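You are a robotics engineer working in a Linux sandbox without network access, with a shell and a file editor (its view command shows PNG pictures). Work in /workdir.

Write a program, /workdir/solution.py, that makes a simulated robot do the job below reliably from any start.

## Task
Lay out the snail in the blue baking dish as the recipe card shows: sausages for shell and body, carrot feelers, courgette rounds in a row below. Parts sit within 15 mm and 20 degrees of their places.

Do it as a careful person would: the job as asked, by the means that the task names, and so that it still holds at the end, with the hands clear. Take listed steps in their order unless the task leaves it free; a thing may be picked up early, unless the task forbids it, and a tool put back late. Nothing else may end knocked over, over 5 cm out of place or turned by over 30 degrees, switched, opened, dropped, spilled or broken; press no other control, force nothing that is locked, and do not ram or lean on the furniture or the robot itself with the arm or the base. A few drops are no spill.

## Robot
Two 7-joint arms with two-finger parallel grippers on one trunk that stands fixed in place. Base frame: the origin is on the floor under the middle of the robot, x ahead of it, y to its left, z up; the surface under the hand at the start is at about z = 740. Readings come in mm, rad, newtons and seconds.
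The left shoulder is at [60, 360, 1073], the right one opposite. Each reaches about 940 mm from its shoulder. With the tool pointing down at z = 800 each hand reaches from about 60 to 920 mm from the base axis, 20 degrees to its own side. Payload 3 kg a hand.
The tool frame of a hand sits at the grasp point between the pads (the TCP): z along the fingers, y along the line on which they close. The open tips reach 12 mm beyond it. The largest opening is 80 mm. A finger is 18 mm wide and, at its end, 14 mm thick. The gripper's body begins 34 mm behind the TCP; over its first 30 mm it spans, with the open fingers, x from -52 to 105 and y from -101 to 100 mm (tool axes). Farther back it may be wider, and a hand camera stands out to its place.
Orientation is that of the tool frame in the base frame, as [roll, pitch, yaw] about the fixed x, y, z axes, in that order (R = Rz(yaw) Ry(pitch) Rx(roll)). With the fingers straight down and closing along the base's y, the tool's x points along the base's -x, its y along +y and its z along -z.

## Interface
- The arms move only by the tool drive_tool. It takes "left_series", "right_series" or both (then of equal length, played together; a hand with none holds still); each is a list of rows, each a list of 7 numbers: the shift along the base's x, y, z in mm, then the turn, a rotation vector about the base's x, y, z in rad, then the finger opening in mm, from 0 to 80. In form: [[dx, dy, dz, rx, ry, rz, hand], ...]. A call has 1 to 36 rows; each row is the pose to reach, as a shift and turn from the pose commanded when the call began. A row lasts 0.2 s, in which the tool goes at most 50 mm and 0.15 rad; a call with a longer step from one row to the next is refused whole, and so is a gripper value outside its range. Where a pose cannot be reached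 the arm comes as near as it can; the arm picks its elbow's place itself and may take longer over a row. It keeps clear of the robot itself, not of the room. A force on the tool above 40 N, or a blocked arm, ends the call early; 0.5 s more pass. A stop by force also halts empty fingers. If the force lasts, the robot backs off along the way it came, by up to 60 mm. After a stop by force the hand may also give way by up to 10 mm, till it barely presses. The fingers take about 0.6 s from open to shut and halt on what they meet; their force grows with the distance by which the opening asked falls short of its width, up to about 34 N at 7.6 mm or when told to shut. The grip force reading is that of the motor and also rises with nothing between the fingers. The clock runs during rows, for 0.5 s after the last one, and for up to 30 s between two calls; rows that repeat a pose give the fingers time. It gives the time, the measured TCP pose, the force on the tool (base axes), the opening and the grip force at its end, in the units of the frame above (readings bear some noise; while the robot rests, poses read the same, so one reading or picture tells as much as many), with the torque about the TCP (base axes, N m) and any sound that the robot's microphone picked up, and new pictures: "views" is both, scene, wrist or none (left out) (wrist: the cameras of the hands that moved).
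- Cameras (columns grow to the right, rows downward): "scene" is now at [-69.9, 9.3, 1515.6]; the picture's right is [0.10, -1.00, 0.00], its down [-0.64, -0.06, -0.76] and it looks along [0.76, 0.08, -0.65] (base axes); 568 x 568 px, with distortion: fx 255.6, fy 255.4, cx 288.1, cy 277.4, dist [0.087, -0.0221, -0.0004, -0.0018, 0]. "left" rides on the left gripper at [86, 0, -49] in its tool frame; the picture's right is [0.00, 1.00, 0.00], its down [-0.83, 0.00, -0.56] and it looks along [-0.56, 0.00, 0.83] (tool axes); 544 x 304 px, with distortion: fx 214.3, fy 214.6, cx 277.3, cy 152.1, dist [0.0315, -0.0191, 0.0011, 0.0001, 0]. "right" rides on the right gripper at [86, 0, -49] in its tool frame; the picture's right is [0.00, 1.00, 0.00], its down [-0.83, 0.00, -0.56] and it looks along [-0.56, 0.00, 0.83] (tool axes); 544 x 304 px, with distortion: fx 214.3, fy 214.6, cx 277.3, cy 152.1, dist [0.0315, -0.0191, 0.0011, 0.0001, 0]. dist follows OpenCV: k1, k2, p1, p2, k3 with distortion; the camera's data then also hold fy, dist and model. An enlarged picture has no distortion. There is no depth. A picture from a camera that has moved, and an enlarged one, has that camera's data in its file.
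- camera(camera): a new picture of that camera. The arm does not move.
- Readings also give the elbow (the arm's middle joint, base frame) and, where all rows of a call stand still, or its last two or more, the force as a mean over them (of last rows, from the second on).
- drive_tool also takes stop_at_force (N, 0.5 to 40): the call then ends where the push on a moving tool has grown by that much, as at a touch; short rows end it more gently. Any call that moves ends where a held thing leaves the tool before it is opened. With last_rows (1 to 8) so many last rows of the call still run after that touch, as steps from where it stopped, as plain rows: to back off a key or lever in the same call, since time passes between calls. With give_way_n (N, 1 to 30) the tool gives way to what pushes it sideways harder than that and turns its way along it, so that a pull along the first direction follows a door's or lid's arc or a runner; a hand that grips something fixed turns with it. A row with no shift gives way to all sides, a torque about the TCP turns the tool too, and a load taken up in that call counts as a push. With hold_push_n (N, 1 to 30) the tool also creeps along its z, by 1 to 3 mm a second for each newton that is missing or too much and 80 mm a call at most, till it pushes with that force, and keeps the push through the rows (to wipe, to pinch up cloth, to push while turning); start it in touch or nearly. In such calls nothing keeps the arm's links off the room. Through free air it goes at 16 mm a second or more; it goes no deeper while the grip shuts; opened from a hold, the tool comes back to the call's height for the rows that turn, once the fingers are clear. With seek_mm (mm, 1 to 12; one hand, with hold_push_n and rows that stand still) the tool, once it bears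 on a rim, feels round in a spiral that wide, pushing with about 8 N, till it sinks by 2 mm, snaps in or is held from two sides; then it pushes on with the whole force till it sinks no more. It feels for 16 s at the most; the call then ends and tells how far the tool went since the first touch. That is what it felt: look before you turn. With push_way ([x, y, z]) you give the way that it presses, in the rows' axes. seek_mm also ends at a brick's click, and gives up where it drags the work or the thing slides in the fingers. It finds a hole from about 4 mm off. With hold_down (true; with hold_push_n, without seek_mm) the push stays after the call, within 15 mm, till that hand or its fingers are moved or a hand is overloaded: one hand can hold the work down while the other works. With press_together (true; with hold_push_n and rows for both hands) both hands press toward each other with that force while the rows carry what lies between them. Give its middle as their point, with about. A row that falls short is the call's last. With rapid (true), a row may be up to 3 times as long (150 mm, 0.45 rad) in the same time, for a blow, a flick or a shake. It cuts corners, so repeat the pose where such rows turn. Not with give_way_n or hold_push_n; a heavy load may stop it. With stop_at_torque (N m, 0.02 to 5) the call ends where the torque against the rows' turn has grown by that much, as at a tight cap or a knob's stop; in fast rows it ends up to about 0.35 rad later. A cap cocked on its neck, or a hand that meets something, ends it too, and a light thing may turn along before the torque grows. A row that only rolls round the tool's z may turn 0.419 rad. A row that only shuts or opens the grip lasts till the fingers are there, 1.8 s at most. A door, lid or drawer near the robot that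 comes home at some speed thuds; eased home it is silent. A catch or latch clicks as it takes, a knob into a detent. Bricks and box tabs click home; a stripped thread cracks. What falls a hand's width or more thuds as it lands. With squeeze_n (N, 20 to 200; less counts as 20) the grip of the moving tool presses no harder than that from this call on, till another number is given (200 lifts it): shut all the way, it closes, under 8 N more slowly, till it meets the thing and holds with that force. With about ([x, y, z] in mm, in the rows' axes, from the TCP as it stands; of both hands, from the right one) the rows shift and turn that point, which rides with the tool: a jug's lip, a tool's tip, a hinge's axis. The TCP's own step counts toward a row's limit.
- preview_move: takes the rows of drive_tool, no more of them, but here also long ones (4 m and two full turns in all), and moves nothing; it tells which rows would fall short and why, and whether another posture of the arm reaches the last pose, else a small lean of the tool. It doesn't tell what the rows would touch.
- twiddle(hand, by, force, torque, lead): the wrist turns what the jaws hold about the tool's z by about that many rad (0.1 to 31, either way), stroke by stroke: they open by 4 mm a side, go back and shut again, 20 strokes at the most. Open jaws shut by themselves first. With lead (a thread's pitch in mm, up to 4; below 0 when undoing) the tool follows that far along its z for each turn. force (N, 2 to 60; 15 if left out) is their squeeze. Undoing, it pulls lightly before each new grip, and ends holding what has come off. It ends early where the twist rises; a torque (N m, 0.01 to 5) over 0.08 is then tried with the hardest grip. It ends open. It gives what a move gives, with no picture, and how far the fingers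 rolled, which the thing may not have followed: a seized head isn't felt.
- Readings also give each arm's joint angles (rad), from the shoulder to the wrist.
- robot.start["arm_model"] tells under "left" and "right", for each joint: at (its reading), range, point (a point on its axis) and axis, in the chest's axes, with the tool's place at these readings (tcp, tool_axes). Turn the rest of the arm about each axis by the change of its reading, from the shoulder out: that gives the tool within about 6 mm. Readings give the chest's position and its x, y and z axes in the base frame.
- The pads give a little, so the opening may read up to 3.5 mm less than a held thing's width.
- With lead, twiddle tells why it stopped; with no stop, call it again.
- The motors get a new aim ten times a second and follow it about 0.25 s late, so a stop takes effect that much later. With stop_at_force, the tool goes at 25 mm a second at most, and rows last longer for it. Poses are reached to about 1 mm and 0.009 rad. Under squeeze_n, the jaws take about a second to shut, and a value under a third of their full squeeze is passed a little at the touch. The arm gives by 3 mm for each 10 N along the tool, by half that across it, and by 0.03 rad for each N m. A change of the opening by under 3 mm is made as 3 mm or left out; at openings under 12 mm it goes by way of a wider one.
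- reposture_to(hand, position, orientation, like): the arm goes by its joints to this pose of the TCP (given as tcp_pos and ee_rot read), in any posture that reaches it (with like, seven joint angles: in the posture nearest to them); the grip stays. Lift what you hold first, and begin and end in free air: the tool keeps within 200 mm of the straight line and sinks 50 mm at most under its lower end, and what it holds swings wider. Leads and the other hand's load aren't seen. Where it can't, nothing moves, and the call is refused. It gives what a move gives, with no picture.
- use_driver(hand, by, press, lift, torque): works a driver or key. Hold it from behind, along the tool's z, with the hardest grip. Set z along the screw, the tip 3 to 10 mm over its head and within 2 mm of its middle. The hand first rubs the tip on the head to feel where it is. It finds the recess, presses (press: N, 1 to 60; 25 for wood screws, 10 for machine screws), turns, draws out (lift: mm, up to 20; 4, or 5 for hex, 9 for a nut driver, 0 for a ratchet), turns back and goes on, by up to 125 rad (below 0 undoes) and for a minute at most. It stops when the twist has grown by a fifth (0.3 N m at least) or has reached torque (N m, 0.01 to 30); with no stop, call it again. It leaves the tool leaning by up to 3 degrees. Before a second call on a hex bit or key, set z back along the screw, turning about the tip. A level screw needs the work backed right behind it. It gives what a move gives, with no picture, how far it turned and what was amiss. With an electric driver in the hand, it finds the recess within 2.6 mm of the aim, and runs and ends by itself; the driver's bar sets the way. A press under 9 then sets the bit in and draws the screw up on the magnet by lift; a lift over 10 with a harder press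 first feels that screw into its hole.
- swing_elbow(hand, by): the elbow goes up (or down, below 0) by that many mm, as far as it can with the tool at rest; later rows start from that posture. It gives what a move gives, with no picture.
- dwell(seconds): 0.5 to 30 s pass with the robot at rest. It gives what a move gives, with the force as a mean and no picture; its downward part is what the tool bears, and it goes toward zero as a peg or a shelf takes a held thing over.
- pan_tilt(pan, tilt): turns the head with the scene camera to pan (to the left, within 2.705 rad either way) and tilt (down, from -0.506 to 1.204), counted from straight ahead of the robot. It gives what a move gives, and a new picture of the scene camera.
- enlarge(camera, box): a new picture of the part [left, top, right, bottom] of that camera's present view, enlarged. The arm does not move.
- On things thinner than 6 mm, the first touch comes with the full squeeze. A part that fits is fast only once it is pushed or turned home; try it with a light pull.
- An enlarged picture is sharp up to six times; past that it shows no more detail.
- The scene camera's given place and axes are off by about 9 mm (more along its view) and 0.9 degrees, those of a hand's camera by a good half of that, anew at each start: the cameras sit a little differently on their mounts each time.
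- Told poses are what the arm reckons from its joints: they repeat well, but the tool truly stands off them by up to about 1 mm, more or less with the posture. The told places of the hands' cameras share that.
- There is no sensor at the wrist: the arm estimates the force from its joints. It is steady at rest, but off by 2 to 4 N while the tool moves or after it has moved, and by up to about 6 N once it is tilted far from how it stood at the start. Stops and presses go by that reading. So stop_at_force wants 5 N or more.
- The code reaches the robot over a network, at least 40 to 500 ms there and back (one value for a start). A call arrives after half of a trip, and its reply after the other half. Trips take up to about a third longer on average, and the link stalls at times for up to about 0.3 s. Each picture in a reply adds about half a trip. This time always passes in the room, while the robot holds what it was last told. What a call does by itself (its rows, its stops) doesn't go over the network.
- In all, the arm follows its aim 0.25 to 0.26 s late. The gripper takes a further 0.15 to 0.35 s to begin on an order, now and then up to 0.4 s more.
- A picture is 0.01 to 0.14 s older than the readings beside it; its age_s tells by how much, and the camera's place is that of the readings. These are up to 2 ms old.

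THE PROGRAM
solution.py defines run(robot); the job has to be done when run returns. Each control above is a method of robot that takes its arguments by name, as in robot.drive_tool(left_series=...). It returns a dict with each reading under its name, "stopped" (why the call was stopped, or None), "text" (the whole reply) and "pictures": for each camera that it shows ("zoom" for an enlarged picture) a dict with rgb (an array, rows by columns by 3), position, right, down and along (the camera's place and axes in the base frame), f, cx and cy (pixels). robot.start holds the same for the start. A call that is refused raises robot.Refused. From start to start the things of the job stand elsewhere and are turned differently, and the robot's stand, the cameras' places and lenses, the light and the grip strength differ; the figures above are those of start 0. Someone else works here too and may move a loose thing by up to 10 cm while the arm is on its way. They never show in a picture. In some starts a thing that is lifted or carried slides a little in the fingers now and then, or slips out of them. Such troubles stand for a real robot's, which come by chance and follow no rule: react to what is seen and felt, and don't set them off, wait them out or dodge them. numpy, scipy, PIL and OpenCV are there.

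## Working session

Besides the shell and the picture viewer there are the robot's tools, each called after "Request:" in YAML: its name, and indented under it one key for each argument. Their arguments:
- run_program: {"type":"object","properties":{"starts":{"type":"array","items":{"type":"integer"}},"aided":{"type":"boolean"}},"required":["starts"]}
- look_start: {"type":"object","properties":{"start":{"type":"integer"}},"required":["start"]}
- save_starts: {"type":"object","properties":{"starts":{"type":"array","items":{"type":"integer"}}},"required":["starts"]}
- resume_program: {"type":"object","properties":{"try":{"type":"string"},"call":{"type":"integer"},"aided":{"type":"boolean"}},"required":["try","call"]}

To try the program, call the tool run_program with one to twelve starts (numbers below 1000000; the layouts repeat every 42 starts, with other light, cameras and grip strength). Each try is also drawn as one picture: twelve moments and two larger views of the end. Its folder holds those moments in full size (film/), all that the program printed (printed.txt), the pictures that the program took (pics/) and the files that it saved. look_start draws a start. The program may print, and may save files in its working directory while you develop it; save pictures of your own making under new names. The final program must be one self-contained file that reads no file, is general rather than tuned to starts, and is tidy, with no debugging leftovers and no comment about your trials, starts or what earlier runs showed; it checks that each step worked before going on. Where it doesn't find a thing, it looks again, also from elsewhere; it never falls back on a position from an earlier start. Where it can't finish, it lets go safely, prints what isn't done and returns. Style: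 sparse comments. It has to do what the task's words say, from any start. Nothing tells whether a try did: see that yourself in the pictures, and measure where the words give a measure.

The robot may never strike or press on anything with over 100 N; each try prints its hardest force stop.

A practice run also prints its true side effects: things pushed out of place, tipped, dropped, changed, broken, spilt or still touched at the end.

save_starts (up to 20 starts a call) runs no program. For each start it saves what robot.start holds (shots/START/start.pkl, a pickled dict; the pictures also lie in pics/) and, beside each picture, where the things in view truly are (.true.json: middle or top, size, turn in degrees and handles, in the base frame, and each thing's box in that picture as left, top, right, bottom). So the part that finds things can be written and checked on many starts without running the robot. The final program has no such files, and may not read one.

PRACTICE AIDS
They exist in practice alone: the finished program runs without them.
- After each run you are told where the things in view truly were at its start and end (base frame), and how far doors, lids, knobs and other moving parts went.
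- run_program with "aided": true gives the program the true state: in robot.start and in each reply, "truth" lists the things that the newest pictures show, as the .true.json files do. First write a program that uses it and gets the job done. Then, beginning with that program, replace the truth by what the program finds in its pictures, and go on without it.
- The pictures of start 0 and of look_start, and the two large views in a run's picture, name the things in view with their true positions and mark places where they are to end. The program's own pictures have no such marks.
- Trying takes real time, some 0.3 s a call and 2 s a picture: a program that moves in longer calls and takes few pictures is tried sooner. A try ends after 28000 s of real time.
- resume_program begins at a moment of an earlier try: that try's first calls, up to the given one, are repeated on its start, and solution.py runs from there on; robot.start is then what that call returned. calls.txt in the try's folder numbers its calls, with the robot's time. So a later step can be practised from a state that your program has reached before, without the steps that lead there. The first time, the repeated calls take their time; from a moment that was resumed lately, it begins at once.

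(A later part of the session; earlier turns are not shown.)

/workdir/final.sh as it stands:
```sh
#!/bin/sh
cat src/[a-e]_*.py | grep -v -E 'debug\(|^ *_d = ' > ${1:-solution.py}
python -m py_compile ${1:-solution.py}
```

```bash
cd /workdir && ./final.sh && wc -l solution.py && awk 'length>120' solution.py | head; grep -n debug solution.py; sed -n 1,620p solution.py
```

```text
1748 solution.py
"""Lay out the sausage snail of the recipe card in the blue baking dish. Lengths are in mm."""
import contextlib
import copy
from collections import Counter

import cv2
import numpy as np
from scipy.ndimage import binary_fill_holes, map_coordinates, uniform_filter1d
from scipy.spatial import KDTree
from scipy.spatial.transform import Rotation

TABLE_Z, BOARD_Z, FLOOR_Z, RIM_Z = 740.0, 752.0, 758.0, 792.0
UP = np.array([0.0, 0.0, 1.0])
DOWN = np.diag([-1.0, 1.0, -1.0])
TIP = 12.4

# The card's view from above, step by step: kind, middle (right of and above the dish's middle), turn in degrees.
RECIPE = [
    [("round", x, -95.3, 0) for x in (150, 100, 50, 0, -50, -100, -150)],
    [("horseshoe", -64.0, 17.8, 90), ("tight", -24.0, 34.8, -90), ("long", -85.1, 63.1, 45),
     ("long", -85.2, -27.5, 135), ("short", -4.4, 69.8, -45), ("short", -4.4, -0.5, -135)],
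    [("straight", 12.5, -52.6, 0), ("straight", 85.5, -12.0, 68), ("carrot", 86.0, 71.6, 108),
     ("carrot", 137.3, 61.5, 50)],
]


# ---------------------------------------------------------------- geometry

def norm(a):
    return np.linalg.norm(a, axis=-1)


def unit(a):
    return a / (norm(a)[..., None] + 1e-12)


def dot(a, b):
    return (a * b).sum(-1)


def rot(vector):
    vector = np.array(vector, float)
    return Rotation.from_rotvec(vector.reshape(-1, 3)).as_matrix().reshape(*vector.shape, 3)


def inverse(matrix):
    return np.swapaxes(matrix, -1, -2)


def turned(matrix, vector):
    return (matrix @ vector[..., None])[..., 0]


def rotvec(matrix):
    return Rotation.from_matrix(matrix).as_rotvec()


def rot_z(angle):
    return rot(np.multiply.outer(angle, UP))


def wrap(angle):
    return (angle + np.pi) % (2 * np.pi) - np.pi


def swing(a, b):
    """The shortest turn from direction a to direction b, as a rotation vector."""
    axis = np.cross(a, b)
    return unit(axis) * np.arctan2(norm(axis), dot(a, b))[..., None]


def rect_distance(points, hx, hy, corner=0.0):
    x, y = abs(points[..., 0]) - hx + corner, abs(points[..., 1]) - hy + corner
    return np.hypot(np.maximum(x, 0), np.maximum(y, 0)) + np.minimum(np.maximum(x, y), 0) - corner


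def extrude(flat, height):
    return np.hypot(np.maximum(flat, 0), np.maximum(height, 0)) + np.minimum(np.maximum(flat, height), 0)


def rect_loop(hx, hy, corner, step):
    """Points round a rounded rectangle, and their outward normals."""
    points, normals = [], []
    for i, signs in enumerate([(1, 1, 0), (-1, 1, 0), (-1, -1, 0), (1, -1, 0)]):
        centre = np.array([hx - corner, hy - corner, 0]) * signs
        for a in (i + np.linspace(0, 1, 7 if corner else 2)) * np.pi / 2:
            normals.append(np.array([np.cos(a), np.sin(a), 0]))
            points.append(centre + corner * normals[-1])
        start, normal, length = points[-1], normals[-1], 2 * ((hy if i % 2 else hx) - corner)
        for s in np.linspace(0, length, int(length / step) + 2)[1:-1]:
            points.append(start + s * np.cross(UP, normal))
            normals.append(normal)
    return np.array(points), np.array(normals)


def product(*lists):
    return [grid.ravel() for grid in np.meshgrid(*lists, indexing="ij")]


def disc(radius, step):
    x, y = product(*[np.arange(-radius, radius + 0.1, step)] * 2)
    points = np.stack([x, y, 0 * x], -1)
    return points[norm(points) < radius + step / 2]


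def facing(normals, outward):
    return normals * np.where(dot(normals, outward) < 0, -1, 1)[:, None]


class Tube:
    """A sausage: an arc along x that bulges toward +y, with round ends."""
    colour, radius, half_height = "meat", 9.3, 9.0

    def __init__(self, bend, half_length):
        self.bend, self.half_length, self.half_angle = bend, half_length, half_length / bend
        self.hub = -bend * (1 + np.cos(self.half_angle)) / 2
        self.beads, self.tangents = self.spine(np.linspace(-half_length, half_length, 15))
        self.bead_radius, self.bulge = self.radius, self.beads[7, 1]
        self.rocks = 2 < self.bulge < 8
        ball = unit(np.array([(x, y, z) for x in (-1, 0, 1) for y in (-1, 0, 1) for z in (-1, 0, 1) if x or y or z]))
        self.skin = (self.beads[:, None] + ball * [self.radius, self.radius, self.half_height]).reshape(-1, 3)
        self.skin = self.skin[self.distance(self.skin) > -0.6]

    def spine(self, s):
        a = np.asarray(s) / self.bend
        return (np.stack([self.bend * np.sin(a), self.hub + self.bend * np.cos(a), 0 * a], -1),
                np.stack([np.cos(a), -np.sin(a), 0 * a], -1))

    def distance(self, points):
        x, y = points[..., 0], points[..., 1] - self.hub
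        a = np.clip(np.arctan2(x, y), -self.half_angle, self.half_angle)
        return np.sqrt((x - self.bend * np.sin(a)) ** 2 + (y - self.bend * np.cos(a)) ** 2
                       + points[..., 2] ** 2) - self.radius

    def grips(self):
        """Places to grip, the directions along the pads there, and their costs."""
        if self.bend < 25:
            return np.array([self.beads[7], self.beads[0] * (0, 1, 0)]), np.eye(3)[:2], np.array([0, 0.8])
        s = np.linspace(-1, 1, 13)
        return *self.spine(s * (self.half_length - 3)), 0.4 * s ** 2 + 0.8 * s ** 6

    def drag_points(self):
        """Pairs of places on the top, for the two fingertips: wide apart along it, or close together across it."""
        along = self.spine(np.array([[-0.6, 0.6], [-0.85, 0.2], [-0.2, 0.85]]) * self.half_length)[0]
        place, turn = product(np.array([-0.7, 0, 0.7]) * self.half_length, np.arange(1, 6) * np.pi / 6)
        middles, tangents = self.spine(place)
        ways = 8 * turned(rot_z(turn), tangents)
        return np.vstack([along, np.stack([middles - ways, middles + ways], 1)]) + self.half_height * UP

    def extent(self, centre, along, across):
        """From where to where the part reaches across a grip, between the pads."""
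        beads = self.spine(np.linspace(-1, 1, 61) * self.half_length)[0] - centre[:, None]
        square = self.radius ** 2 - np.maximum(abs(dot(beads, along[:, None])) - 9, 0) ** 2
        middle, half = dot(beads, across[:, None]), np.where(square > 0, np.sqrt(abs(square)), -np.inf)
        return (middle - half).min(1), (middle + half).max(1)

    def outline(self, eye):
        sight = unit(self.beads - eye)
        side = unit(np.cross(self.tangents, sight))
        centres, normals = [self.beads, self.beads], [side, -side]
        a = np.linspace(0, np.pi, 9)[1:-1, None]
        for i, way in ((0, -1), (-1, 1)):
            centres.append(np.tile(self.beads[i], (len(a), 1)))
            normals.append(np.cos(a) * side[i] + way * np.sin(a) * np.cross(sight[i], side[i]))
        normals = np.vstack(normals)
        points = np.vstack(centres) + self.radius * normals
        free = norm(np.cross(self.beads - eye, unit(points - eye)[:, None])).min(1) > self.radius - 0.4
        free[1::2] &= norm(points[1::2] - (0, self.hub, 0)) > 15
        return points[free], normals[free]


class Slab:
    """An upright prism on a rounded rectangle."""
    rocks = False

    def __init__(self, colour, hx, hy, corner, half_height, step=5.0):
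        self.colour, self.size, self.half_height = colour, (hx, hy, corner), half_height
        self.loop, self.normals = rect_loop(hx, hy, corner, step)
        self.skin = np.vstack([self.loop + z * half_height * UP for z in (-1, 0, 1)])
        self.beads, self.bead_radius = (self.loop - 0.8 * half_height * self.normals)[::2], 1.25 * half_height

    def distance(self, points):
        return extrude(rect_distance(points, *self.size), abs(points[..., 2]) - self.half_height)

    def grips(self):
        if self.size[2]:
            return np.zeros((12, 3)), rot_z(np.arange(12) * np.pi / 12)[..., 0], np.zeros(12)
        centres = np.vstack([np.outer(np.arange(-18, 19, 6), (1, 0, 0)), np.outer((-6, -3, 0, 3, 6), (0, 1, 0))])
        return centres, np.eye(3)[[0] * 7 + [1] * 5], norm(centres / (18, 6, 1)) ** 2 + np.repeat((0, 0.6), (7, 5))

    def drag_points(self):
        ways = rot_z(np.arange(6) * np.pi / 6)[..., 0] * np.maximum(0.55 * np.array(self.size), 8)
        pairs = (disc(17, 8.5)[:, None, None] + np.stack([-ways, ways], 1)).reshape(-1, 2, 3)
        return pairs[rect_distance(pairs, *self.size).max(1) < 1.8] + self.half_height * UP

    def extent(self, centre, along, across):
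        reach = dot(self.skin - centre[:, None], across[:, None])
        return reach.min(1), reach.max(1)

    def outline(self, eye):
        front = dot(self.loop - eye, self.normals) < 0
        points, normals = [], []
        for way in (1, -1):
            edge = self.loop + way * self.half_height * UP
            shown = front != (way * eye[2] > self.half_height)
            across = unit(np.cross(np.cross(UP, self.normals), edge - eye))
            points.append(edge[shown])
            normals.append(facing(across, self.normals + way * UP)[shown])
        flip = front != np.roll(front, 1)
        for z in (-0.5, 0, 0.5):
            edge = (self.loop + np.roll(self.loop, 1, 0))[flip] / 2 + z * self.half_height * UP
            points.append(edge)
            normals.append(facing(unit(np.cross(UP, edge - eye)), edge))
        return np.vstack(points), np.vstack(normals)


class Dish:
    """Its origin is the middle of the rim."""
    colour, size, half_height = "blue", (135.0, 190.0, 25.0), RIM_Z - 2.5 - BOARD_Z

    def __init__(self):
        self.loop, self.normals = rect_loop(*self.size, 12.0)

    def distance(self, points):
        """For clearance, the wall's outer corners count as square."""
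        inner, outer, z = rect_distance(points, *self.size), rect_distance(points, *self.size[:2]), points[..., 2]
        wall = np.maximum(outer - 3, -inner - 4)
        return np.minimum(extrude(wall, z - 2.5), extrude(inner, z + RIM_Z - 2.5 - FLOOR_Z))

    def outline(self, eye):
        sight = unit(self.loop - eye)
        normals = facing(unit(np.cross(np.cross(UP, self.normals), sight)), self.normals)
        shown = dot(sight, self.normals) > -0.12
        return (self.loop + 2.5 * normals)[shown], normals[shown]


SHAPES = {
    "long": Tube(71.0, 44.2), "short": Tube(54.3, 31.0), "horseshoe": Tube(37.0, 46.8), "tight": Tube(20.2, 19.4),
    "straight": Tube(1e4, 38.2), "carrot": Slab("orange", 25, 6.5, 0, 6.5), "round": Slab("green", 18, 18, 18, 7),
    "board": Slab("white", 170, 430, 0, 6, 20.0), "dish": Dish(),
}
PERIOD = {"round": np.pi / 12, "straight": np.pi, "carrot": np.pi}


class Body:
    def __init__(self, kind, p=(0, 0, 0), R=np.eye(3)):
        self.kind, self.shape = kind, SHAPES[kind]
        self.p, self.R = np.array(p, float), R
        self.flat, self.views, self.tone, self.other_tone = True, [], 0.0, 0.0
        self.known = self.suspect = self.pale = self.upside_down = False
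        self.searches = self.relays = self.misses = self.flips = 0

    def moved(self, p, R):
        other = copy.copy(self)
        other.p, other.R = np.array(p, float), R
        return other

    def local(self, points):
        return (points - self.p) @ self.R

    def world(self, points):
        return points @ self.R.T + self.p

    def distance(self, points):
        return self.shape.distance(self.local(points))

    @property
    def yaw(self):
        return np.arctan2(self.R[1, 0], self.R[0, 0])

    @property
    def tilt(self):
        return np.arccos(min(abs(self.R[2, 2]), 1.0))

    def face_up(self):
        """Of the poses that look alike, take the one with z uppermost."""
        if self.kind == "straight":
            y = unit(np.cross(UP, self.R[:, 0]))
            self.R = np.column_stack([self.R[:, 0], y, np.cross(self.R[:, 0], y)])
        elif self.kind == "carrot":
            self.R = max((self.R @ rot([k * np.pi / 2, 0, 0]) for k in range(4)), key=lambda R: R[2, 2])
        elif self.R[2, 2] < 0:
            self.R = self.R @ DOWN

    def offset(self, other):
        """How far apart two poses of a part are, in mm and rad."""
        period = PERIOD.get(self.kind, 2 * np.pi)
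        turn = abs((self.yaw - other.yaw + period / 2) % period - period / 2)
        return norm(self.p - other.p), 0.0 if self.kind == "round" else turn


class World:
    """The table with the board, the dish, the card that leans behind them, and the parts."""
    CARD_FOOT, CARD_MIDDLE, CARD_HALF, CARD_LEAN = 198.0, 17.0, 218.0, 0.34

    def __init__(self, x, y, yaw):
        self.dish = Body("dish", (x, y, RIM_Z - 2.5), rot_z(yaw))
        self.board = Body("board", (x, y, BOARD_Z - 6), rot_z(yaw))
        self.parts = [Body(slot[0]) for step in RECIPE for slot in step]
        self.failed_grasps = []

    def goal(self, slot):
        kind, right, above, turn = slot
        p = self.dish.world(np.array([above, -right, 0.0]))
        p[2] = FLOOR_Z + SHAPES[kind].half_height
        return Body(kind, p, rot_z(self.dish.yaw + np.radians(turn - 90)))

    def level(self, points):
        on_board = rect_distance(self.board.local(points), *self.board.shape.size) < 0
        in_dish = rect_distance(self.dish.local(points), *Dish.size) < 0
        return np.where(in_dish, FLOOR_Z, np.where(on_board, BOARD_Z, TABLE_Z))

    def behind_card(self, local):
        return (local[..., 0] - self.CARD_FOOT - self.CARD_LEAN * (local[..., 2] + 6)) / np.hypot(1, self.CARD_LEAN)

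    def card_distance(self, points):
        local = self.board.local(points)
        return extrude(-self.behind_card(local), abs(local[..., 1] - self.CARD_MIDDLE) - self.CARD_HALF) - 3

    def fixed_distance(self, points):
        return np.minimum.reduce([points[..., 2] - TABLE_Z, self.board.distance(points), self.dish.distance(points),
                                  self.card_distance(points)])

    def others(self, skip=None):
        return [part for part in self.parts if part.known and part is not skip]

    def contents(self):
        return [part for part in self.others() if self.level(part.p) == FLOOR_Z]

    def part_distance(self, points, skip=None):
        result = np.full(points.shape[:-1], 60.0)
        x, y = np.ascontiguousarray(points[..., 0]), np.ascontiguousarray(points[..., 1])
        low = points[..., 2] < 815
        for part in self.others(skip):
            near = low & (abs(x - part.p[0]) < 85) & (abs(y - part.p[1]) < 85)
            result[near] = np.minimum(result[near], part.distance(points[near]))
        return result

    def distance(self, points, skip=None):
        return np.minimum(self.fixed_distance(points), self.part_distance(points, skip))

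    def hidden(self, eye, points):
        """Whether the board's edge, the dish's wall or the card stands between the eye and the points."""
        def sight_at(z):
            return points + (eye - points) * ((z - points[:, 2]) / (eye[2] - points[:, 2]))[:, None]
        board = (points[:, 2] < BOARD_Z - 0.5) & (self.board.distance(sight_at(BOARD_Z)) < 1)
        foot, rim = (rect_distance(self.dish.local(q), *Dish.size) for q in (points, sight_at(RIM_Z)))
        wall = (points[:, 2] < RIM_Z - 8) & ((foot * rim < 0) | (abs(rim) < 6))
        a, b = self.board.local(points), self.board.local(eye)
        depth_a, depth_b = self.behind_card(a), self.behind_card(b)
        crossing = a[:, 1] + (b[1] - a[:, 1]) * depth_a / np.maximum(depth_a - depth_b, 1e-6)
        return board | wall | ((depth_a > 0) & (abs(crossing - self.CARD_MIDDLE) < self.CARD_HALF))


def finger_points(opening):
    """The outline of both fingers in the tool frame: a block at the tip, flaring out toward the hand."""
    one = [(x, y, z) for x in (-9, -3, 3, 9) for y, z in
           ((0, TIP), (7, TIP), (14, TIP), (14, 7), (14, 2), (14, -3), (17.5, -9), (21, -15), (24.5, -21), (29, -29))]
    one = np.array(one + [(x, y, z) for x in (-9, 9) for y, z in ((0, 5), (0, -3), (0, -11), (7, 2))], float)
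    one = one + np.multiply.outer(np.asarray(opening) / 2, (0, 1, 0))[..., None, :]
    return np.concatenate([one, one * (1, -1, 1)], -2)


HAND_POINTS = np.vstack([rect_loop(30, 101, 0, 16)[0] - 34 * UP, rect_loop(52, 101, 0, 40)[0] - 62 * UP,
                         rect_loop(20, 23, 0, 16)[0] + (86, 0, -36), rect_loop(24, 23, 0, 30)[0] + (94, 0, -70),
                         rect_loop(11, 60, 0, 16)[0] + (-41, 0, -40)]
                        + [rect_loop(60, 60, 60, 99)[0][::4] - z * UP for z in (130, 200, 260)])


# ---------------------------------------------------------------- vision

class Camera:
    """A camera's white point, and its mounting error as a shift and turn in its own axes."""

    def __init__(self):
        self.white, self.shift, self.turn = np.zeros(3), np.zeros(3), np.zeros(3)


class View:
    def __init__(self, picture, camera, tool=None):
        self.camera, self.rgb, self.scores = camera, picture["rgb"], {}
        u, _, vt = np.linalg.svd(np.array([picture["right"], picture["down"], picture["along"]], float))
        self.told_R, self.told_p = u @ vt, np.array(picture["position"], float)
        self.f = np.array([picture["f"], picture.get("fy", picture["f"])])
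        self.centre = np.array([picture["cx"], picture["cy"]])
        self.lens = np.array(picture.get("dist", np.zeros(5)), float)
        self.tool, self.mask = tool, None

    @property
    def p(self):
        return self.told_p + self.camera.shift @ self.told_R

    @property
    def R(self):
        return self.told_R @ rot(self.camera.turn @ self.told_R).T

    def project(self, points):
        q = (points - self.p) @ self.R.T
        x, y = (q[..., k] / np.maximum(q[..., 2], 1e-3) for k in (0, 1))
        r2 = np.minimum(x * x + y * y, 2.6)
        k1, k2, p1, p2, k3 = self.lens
        gain = 1 + r2 * (k1 + r2 * (k2 + r2 * k3))
        x, y = x * gain + 2 * p1 * x * y + p2 * (r2 + 2 * x * x), y * gain + p1 * (r2 + 2 * y * y) + 2 * p2 * x * y
        return np.clip(np.stack([x, y], -1) * self.f + self.centre, -5000, 5000)

    def shows(self, points):
        """Whether the points fall in the picture, clear of the fingers."""
        if self.mask is None:
            self.mask = np.zeros(self.rgb.shape[:2], np.uint8)
            self.mask[3:-3, 3:-3] = 1
            if self.tool:
                p, R, opening = self.tool
                for finger in np.split(finger_points(opening), 2):
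                    root = finger[finger[:, 2] < 0]
                    for piece in (finger[finger[:, 2] > -4] - 1.5 * UP, np.vstack([root, root * (1, 1, 0) - 34 * UP])):
                        hull = cv2.convexHull(np.int32(self.project(piece @ R.T + p)))
                        cv2.fillPoly(self.mask, [hull], 0)
                        cv2.polylines(self.mask, [hull], True, 0, 6)
        pixels = np.int32(np.clip(self.project(points) + 0.5, 0, np.array(self.mask.shape[::-1]) - 1))
        return self.mask[pixels[..., 1], pixels[..., 0]] > 0

    def log_colour(self):
        return np.log(cv2.GaussianBlur(self.rgb.astype(np.float32), (0, 0), 0.8) + 8)

    def score(self, colour, points):
        """How much the picture has that colour at the points, from 0 to 1."""
        if colour not in self.scores:
            red, green, blue = np.moveaxis(self.log_colour() - self.camera.white, -1, 0)
            u, v = red - green, green - blue
            greenness = np.minimum(v - 1.4 * u, v - 0.85 * u)
            wood = greenness[(u > 0.06) & (u < 0.3)]
            wood = np.clip(np.percentile(wood, 85), 0.01, 0.09) if len(wood) > 3000 else 0.01
            light = cv2.blur(self.rgb, (3, 3))[..., 0]
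            fading = np.interp(light, (150, 230), (1, 0.6))
            value = {"meat": ((u - 0.65 * v) / fading - 0.05) / 0.15,
                     "red": np.maximum((u - 0.14) / 0.24, (light > 247) * (u + v - 0.4) / 0.3),
                     "orange": np.minimum((u + v - 0.45) / 0.36, (v - 0.7 * u - 0.01) / 0.14),
                     "green": np.minimum(greenness - wood - 0.02, 0.25 - u) / 0.11,
                     "blue": -(u + v + 0.05) / 0.24, "white": 1.25 - (u + v) / 0.28}[colour]
            self.scores[colour] = np.clip(value, 0, 1).astype(np.float32)
        pixels = self.project(points)
        return map_coordinates(self.scores[colour], [pixels[..., 1], pixels[..., 0]], order=1, mode="nearest")

    def merit(self, points):
        """Near, steep views count the most."""
        sight = self.p - points
        return self.shows(points) * (sight[..., 2] / norm(sight)) * (200 / norm(sight))


def balance_white(world, views):
    grid = np.array([(x, side * y, 6.0) for x in range(-150, 151, 15) for y in range(250, 411, 15) for side in (1, -1)])
    points = world.board.world(grid)
    for camera in {view.camera for view in views}:
        samples = []
        for view in (view for view in views if view.camera is camera):
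            pixels = np.int32(view.project(points[view.shows(points) & ~world.hidden(view.p, points)]))
            samples.append(view.log_colour()[pixels[:, 1], pixels[:, 0]])
            view.scores = {}
        samples = np.vstack(samples)
        camera.white = np.median(samples - samples[:, 1:2], 0)


def overlapped(world, view, points, colour, skip):
    """Whether another part covers the points in the view, or joins them in the same colour."""
    result = np.zeros(len(points), bool)
    eye = view.p
    sight, depth = unit(points - eye), norm(points - eye)
    for part in world.others(skip):
        if norm(np.cross(part.p - eye, sight)).min(initial=99) < 60:
            beads = part.world(part.shape.beads) - eye
            along = sight @ beads.T
            near = dot(beads, beads) - along ** 2 < (part.shape.bead_radius + 1.0) ** 2
            alike = (part.shape.colour == "green") == (colour == "green")
            result |= (near & ((along < depth[:, None] + 5) | alike)).any(1)
    return result


def find_edges(world, body, view, span, skip):
    """Visible outline points of a body, their normals, the way from them to the seen edge, and px per mm."""
    eye = view.p
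    points, normals = body.shape.outline(body.local(eye))
    points, normals = body.world(points), normals @ body.R.T
    shown = view.shows(points) & view.shows(points + normals) & ~world.hidden(eye, points + 0.6 * UP)
    points, normals = points[shown], normals[shown]
    shown = ~overlapped(world, view, points, body.shape.colour, skip)
    points, normals = points[shown], normals[shown]
    scale = norm(view.project(points + normals) - view.project(points))
    if not len(points):
        return points, normals, scale, scale
    pitch = np.maximum(0.5 / scale, 0.3)
    count = int(span / np.median(pitch)) + 8
    steps = np.arange(-count, count + 1)
    colour = "red" if body.kind == "carrot" else body.shape.colour
    profile = view.score(colour, points[:, None] + (pitch[:, None] * steps)[..., None] * normals[:, None])
    smooth = uniform_filter1d(profile, 5, axis=1)
    drop = smooth[:, :-9] - smooth[:, 9:]
    above, below = profile[:, 4:-5], profile[:, 5:-4]
    valid = (above >= 0.5) & (below < 0.5) & (drop > 0.4)
    way = pitch[:, None] * (steps[4:-5] + (above - 0.5) / np.maximum(above - below, 1e-6))
    pick = np.arange(len(points)), np.where(valid, drop - 0.4 * abs(way) / span, -9).argmax(1)
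    return points, normals, np.where(valid[pick], way[pick], np.nan), scale


def adjust(world, bodies, views, spans, stiffness, cameras=(), skip=None):
    """Move the bodies, and the mounts of the given cameras, till the outlines lie on the seen edges.

    stiffness(body) weighs a body's shift and turn away from the pose that it had before, and its blur in px."""
    anchors = [(body.p.copy(), body.R, stiffness(body)) for body in bodies]
    size = 7 * len(bodies) + 6 * len(cameras)
    for span in spans:
        rows, ways, prior, pull = [], [], np.zeros((size, size)), np.zeros(size)
        for i, body in enumerate(bodies):
            k = 7 * i
            p, R, weight = anchors[i]
            prior[k:k + 7, k:k + 7] = weight
            pull[k:k + 7] = weight @ np.r_[p - body.p, rotvec(R @ body.R.T), 0]
            for view in views:
                points, normals, way, scale = find_edges(world, body, view, span, skip or body)
                seen = ~np.isnan(way)
                points, normals, scale = points[seen], normals[seen], np.minimum(scale[seen], 2.0)
                row = np.zeros((len(points), size))
                row[:, k:k + 7] = np.c_[normals, np.cross(points - body.p, normals), 1 / scale]
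                if view.camera in cameras:
                    j, axes = 7 * len(bodies) + 6 * cameras.index(view.camera), view.told_R.T
                    row[:, j:j + 6] = -np.c_[normals @ axes, np.cross(points - view.p, normals) @ axes]
                rows.append(row * scale[:, None])
                ways.append(way[seen] * scale)
        for i, camera in enumerate(cameras):
            j = 7 * len(bodies) + 6 * i
            weight = np.array([5, 5, 12, 0.012, 0.012, 0.012]) ** -2.0
            prior[j:j + 6, j:j + 6], pull[j:j + 6] = np.diag(weight), -weight * np.r_[camera.shift, camera.turn]
        rows, ways, step = np.vstack(rows), np.concatenate(ways), np.zeros(size)
        for width in (0.6 * span, 0.3 * span, 0.25 * span):
            weighted = rows.T / (1 + ((ways - rows @ step) / width) ** 2)
            step = np.linalg.solve(weighted @ rows + prior, weighted @ ways + pull)
        for i, body in enumerate(bodies):
            body.p, body.R = body.p + step[7 * i:7 * i + 3], rot(step[7 * i + 3:7 * i + 6]) @ body.R
        for i, camera in enumerate(cameras):
            change = step[7 * len(bodies) + 6 * i:][:6]
            camera.shift, camera.turn = camera.shift + change[:3], camera.turn + change[3:]


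def leeway(*sigmas):
    return np.diag(np.array(sigmas, float) ** -2)


def sliding(body):
    return leeway(20, 20, 0.01, 1e-4, 1e-4, 0.5, 0.35)


def floating(body):
    return leeway(20, 20, 8, 0.4, 0.4, 0.5, 0.35)


def agreement(world, body, views, skip=None, tolerance=1.4):
    """The share of the visible outline that lies on an edge, and how many of its points are visible."""
    hits = total = 0
    for view in views:
        _, _, way, scale = find_edges(world, body, view, tolerance + 2.1, skip or body)
        seen = ~np.isnan(way)
        swell = np.clip(np.median(way[seen]), 0, 1.5) if seen.any() else 0
        miss = np.where(seen, way - swell, 99) / np.maximum(1.6 / scale, tolerance)
        hits, total = hits + (1 / (1 + miss ** 4)).sum(), total + len(way)
    return hits / max(total, 1), total


def best_views(body, views, count=4, least=0.12):
    merit = [view.merit(body.world(body.shape.beads)).mean() for view in views]
    return [views[i] for i in np.argsort(merit)[::-1][:count] if merit[i] > least]


def laid_flat(world, body):
    flat = body.moved(body.p, rot(swing(body.R[:, 2], UP)) @ body.R)
    flat.p[2], flat.flat = world.level(body.p) + body.shape.half_height, True
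    return flat


def rocked(flat):
    """A gently bent sausage also stays on its back, with its ends in the air."""
    return flat.moved(flat.p + np.sqrt(0.5) * flat.shape.bulge * UP, flat.R @ rot([-np.pi / 4, 0, 0]))


def fit(world, guess, views, spans, skip):
    """The pose near the guess that the views show, taken as flat where that fits as well; and its agreement."""
    free = guess.moved(guess.p, guess.R)
    free.views, free.flat = views, False
    adjust(world, [free], views, spans, floating, skip=skip)
    free.face_up()
    options = [(free, 0.0)]
    flat = laid_flat(world, free)
    for body in [flat, rocked(flat)] if flat.shape.rocks else [flat]:
        if abs(body.p[2] - free.p[2]) < 6:
            adjust(world, [body], views, (4, 3, 2), sliding, skip=skip)
            skin = body.world(body.shape.skin)
            level = np.ptp(world.level(body.p + 1.1 * (skin - body.p))) == 0
            alone = level and world.part_distance(skin, skip).min() > -2
            if world.fixed_distance(skin).min() > -2.5:
                options.append((body, (0.2 if alone else 0.06) - 0.02 * (body is not flat)))
    best = guess, 0.0, 0.0
    for body, bonus in options:
        quality, total = agreement(world, body, views, skip)
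        skin = body.world(body.shape.skin)
        rests = world.fixed_distance(skin).min() > -6 and world.distance(skin, skip).min() < 6
        if rests and total >= 20 and (body.tilt < 1.2 or isinstance(body.shape, Slab)) and quality + bonus > best[2]:
            best = body, quality, quality + bonus
    return best[:2]


def adopt(part, found):
    part.p, part.R, part.flat, part.views, part.known = found.p, found.R, found.flat, found.views, True


def template_guesses(world, kind, blob, grid):
    """Flat poses of that kind which cover the blob of the top-down map best."""
    shape, cell = SHAPES[kind], norm(grid[0, 1] - grid[0, 0])
    span = np.arange(-30, 31) * cell
    patch = np.stack([*np.meshgrid(span, span, indexing="ij"), np.zeros((61, 61))], -1)
    found = []
    for yaw in [0.0] if kind == "round" else np.arange(0, PERIOD.get(kind, 2 * np.pi), np.pi / 12):
        distance = shape.distance(patch @ rot_z(yaw))
```

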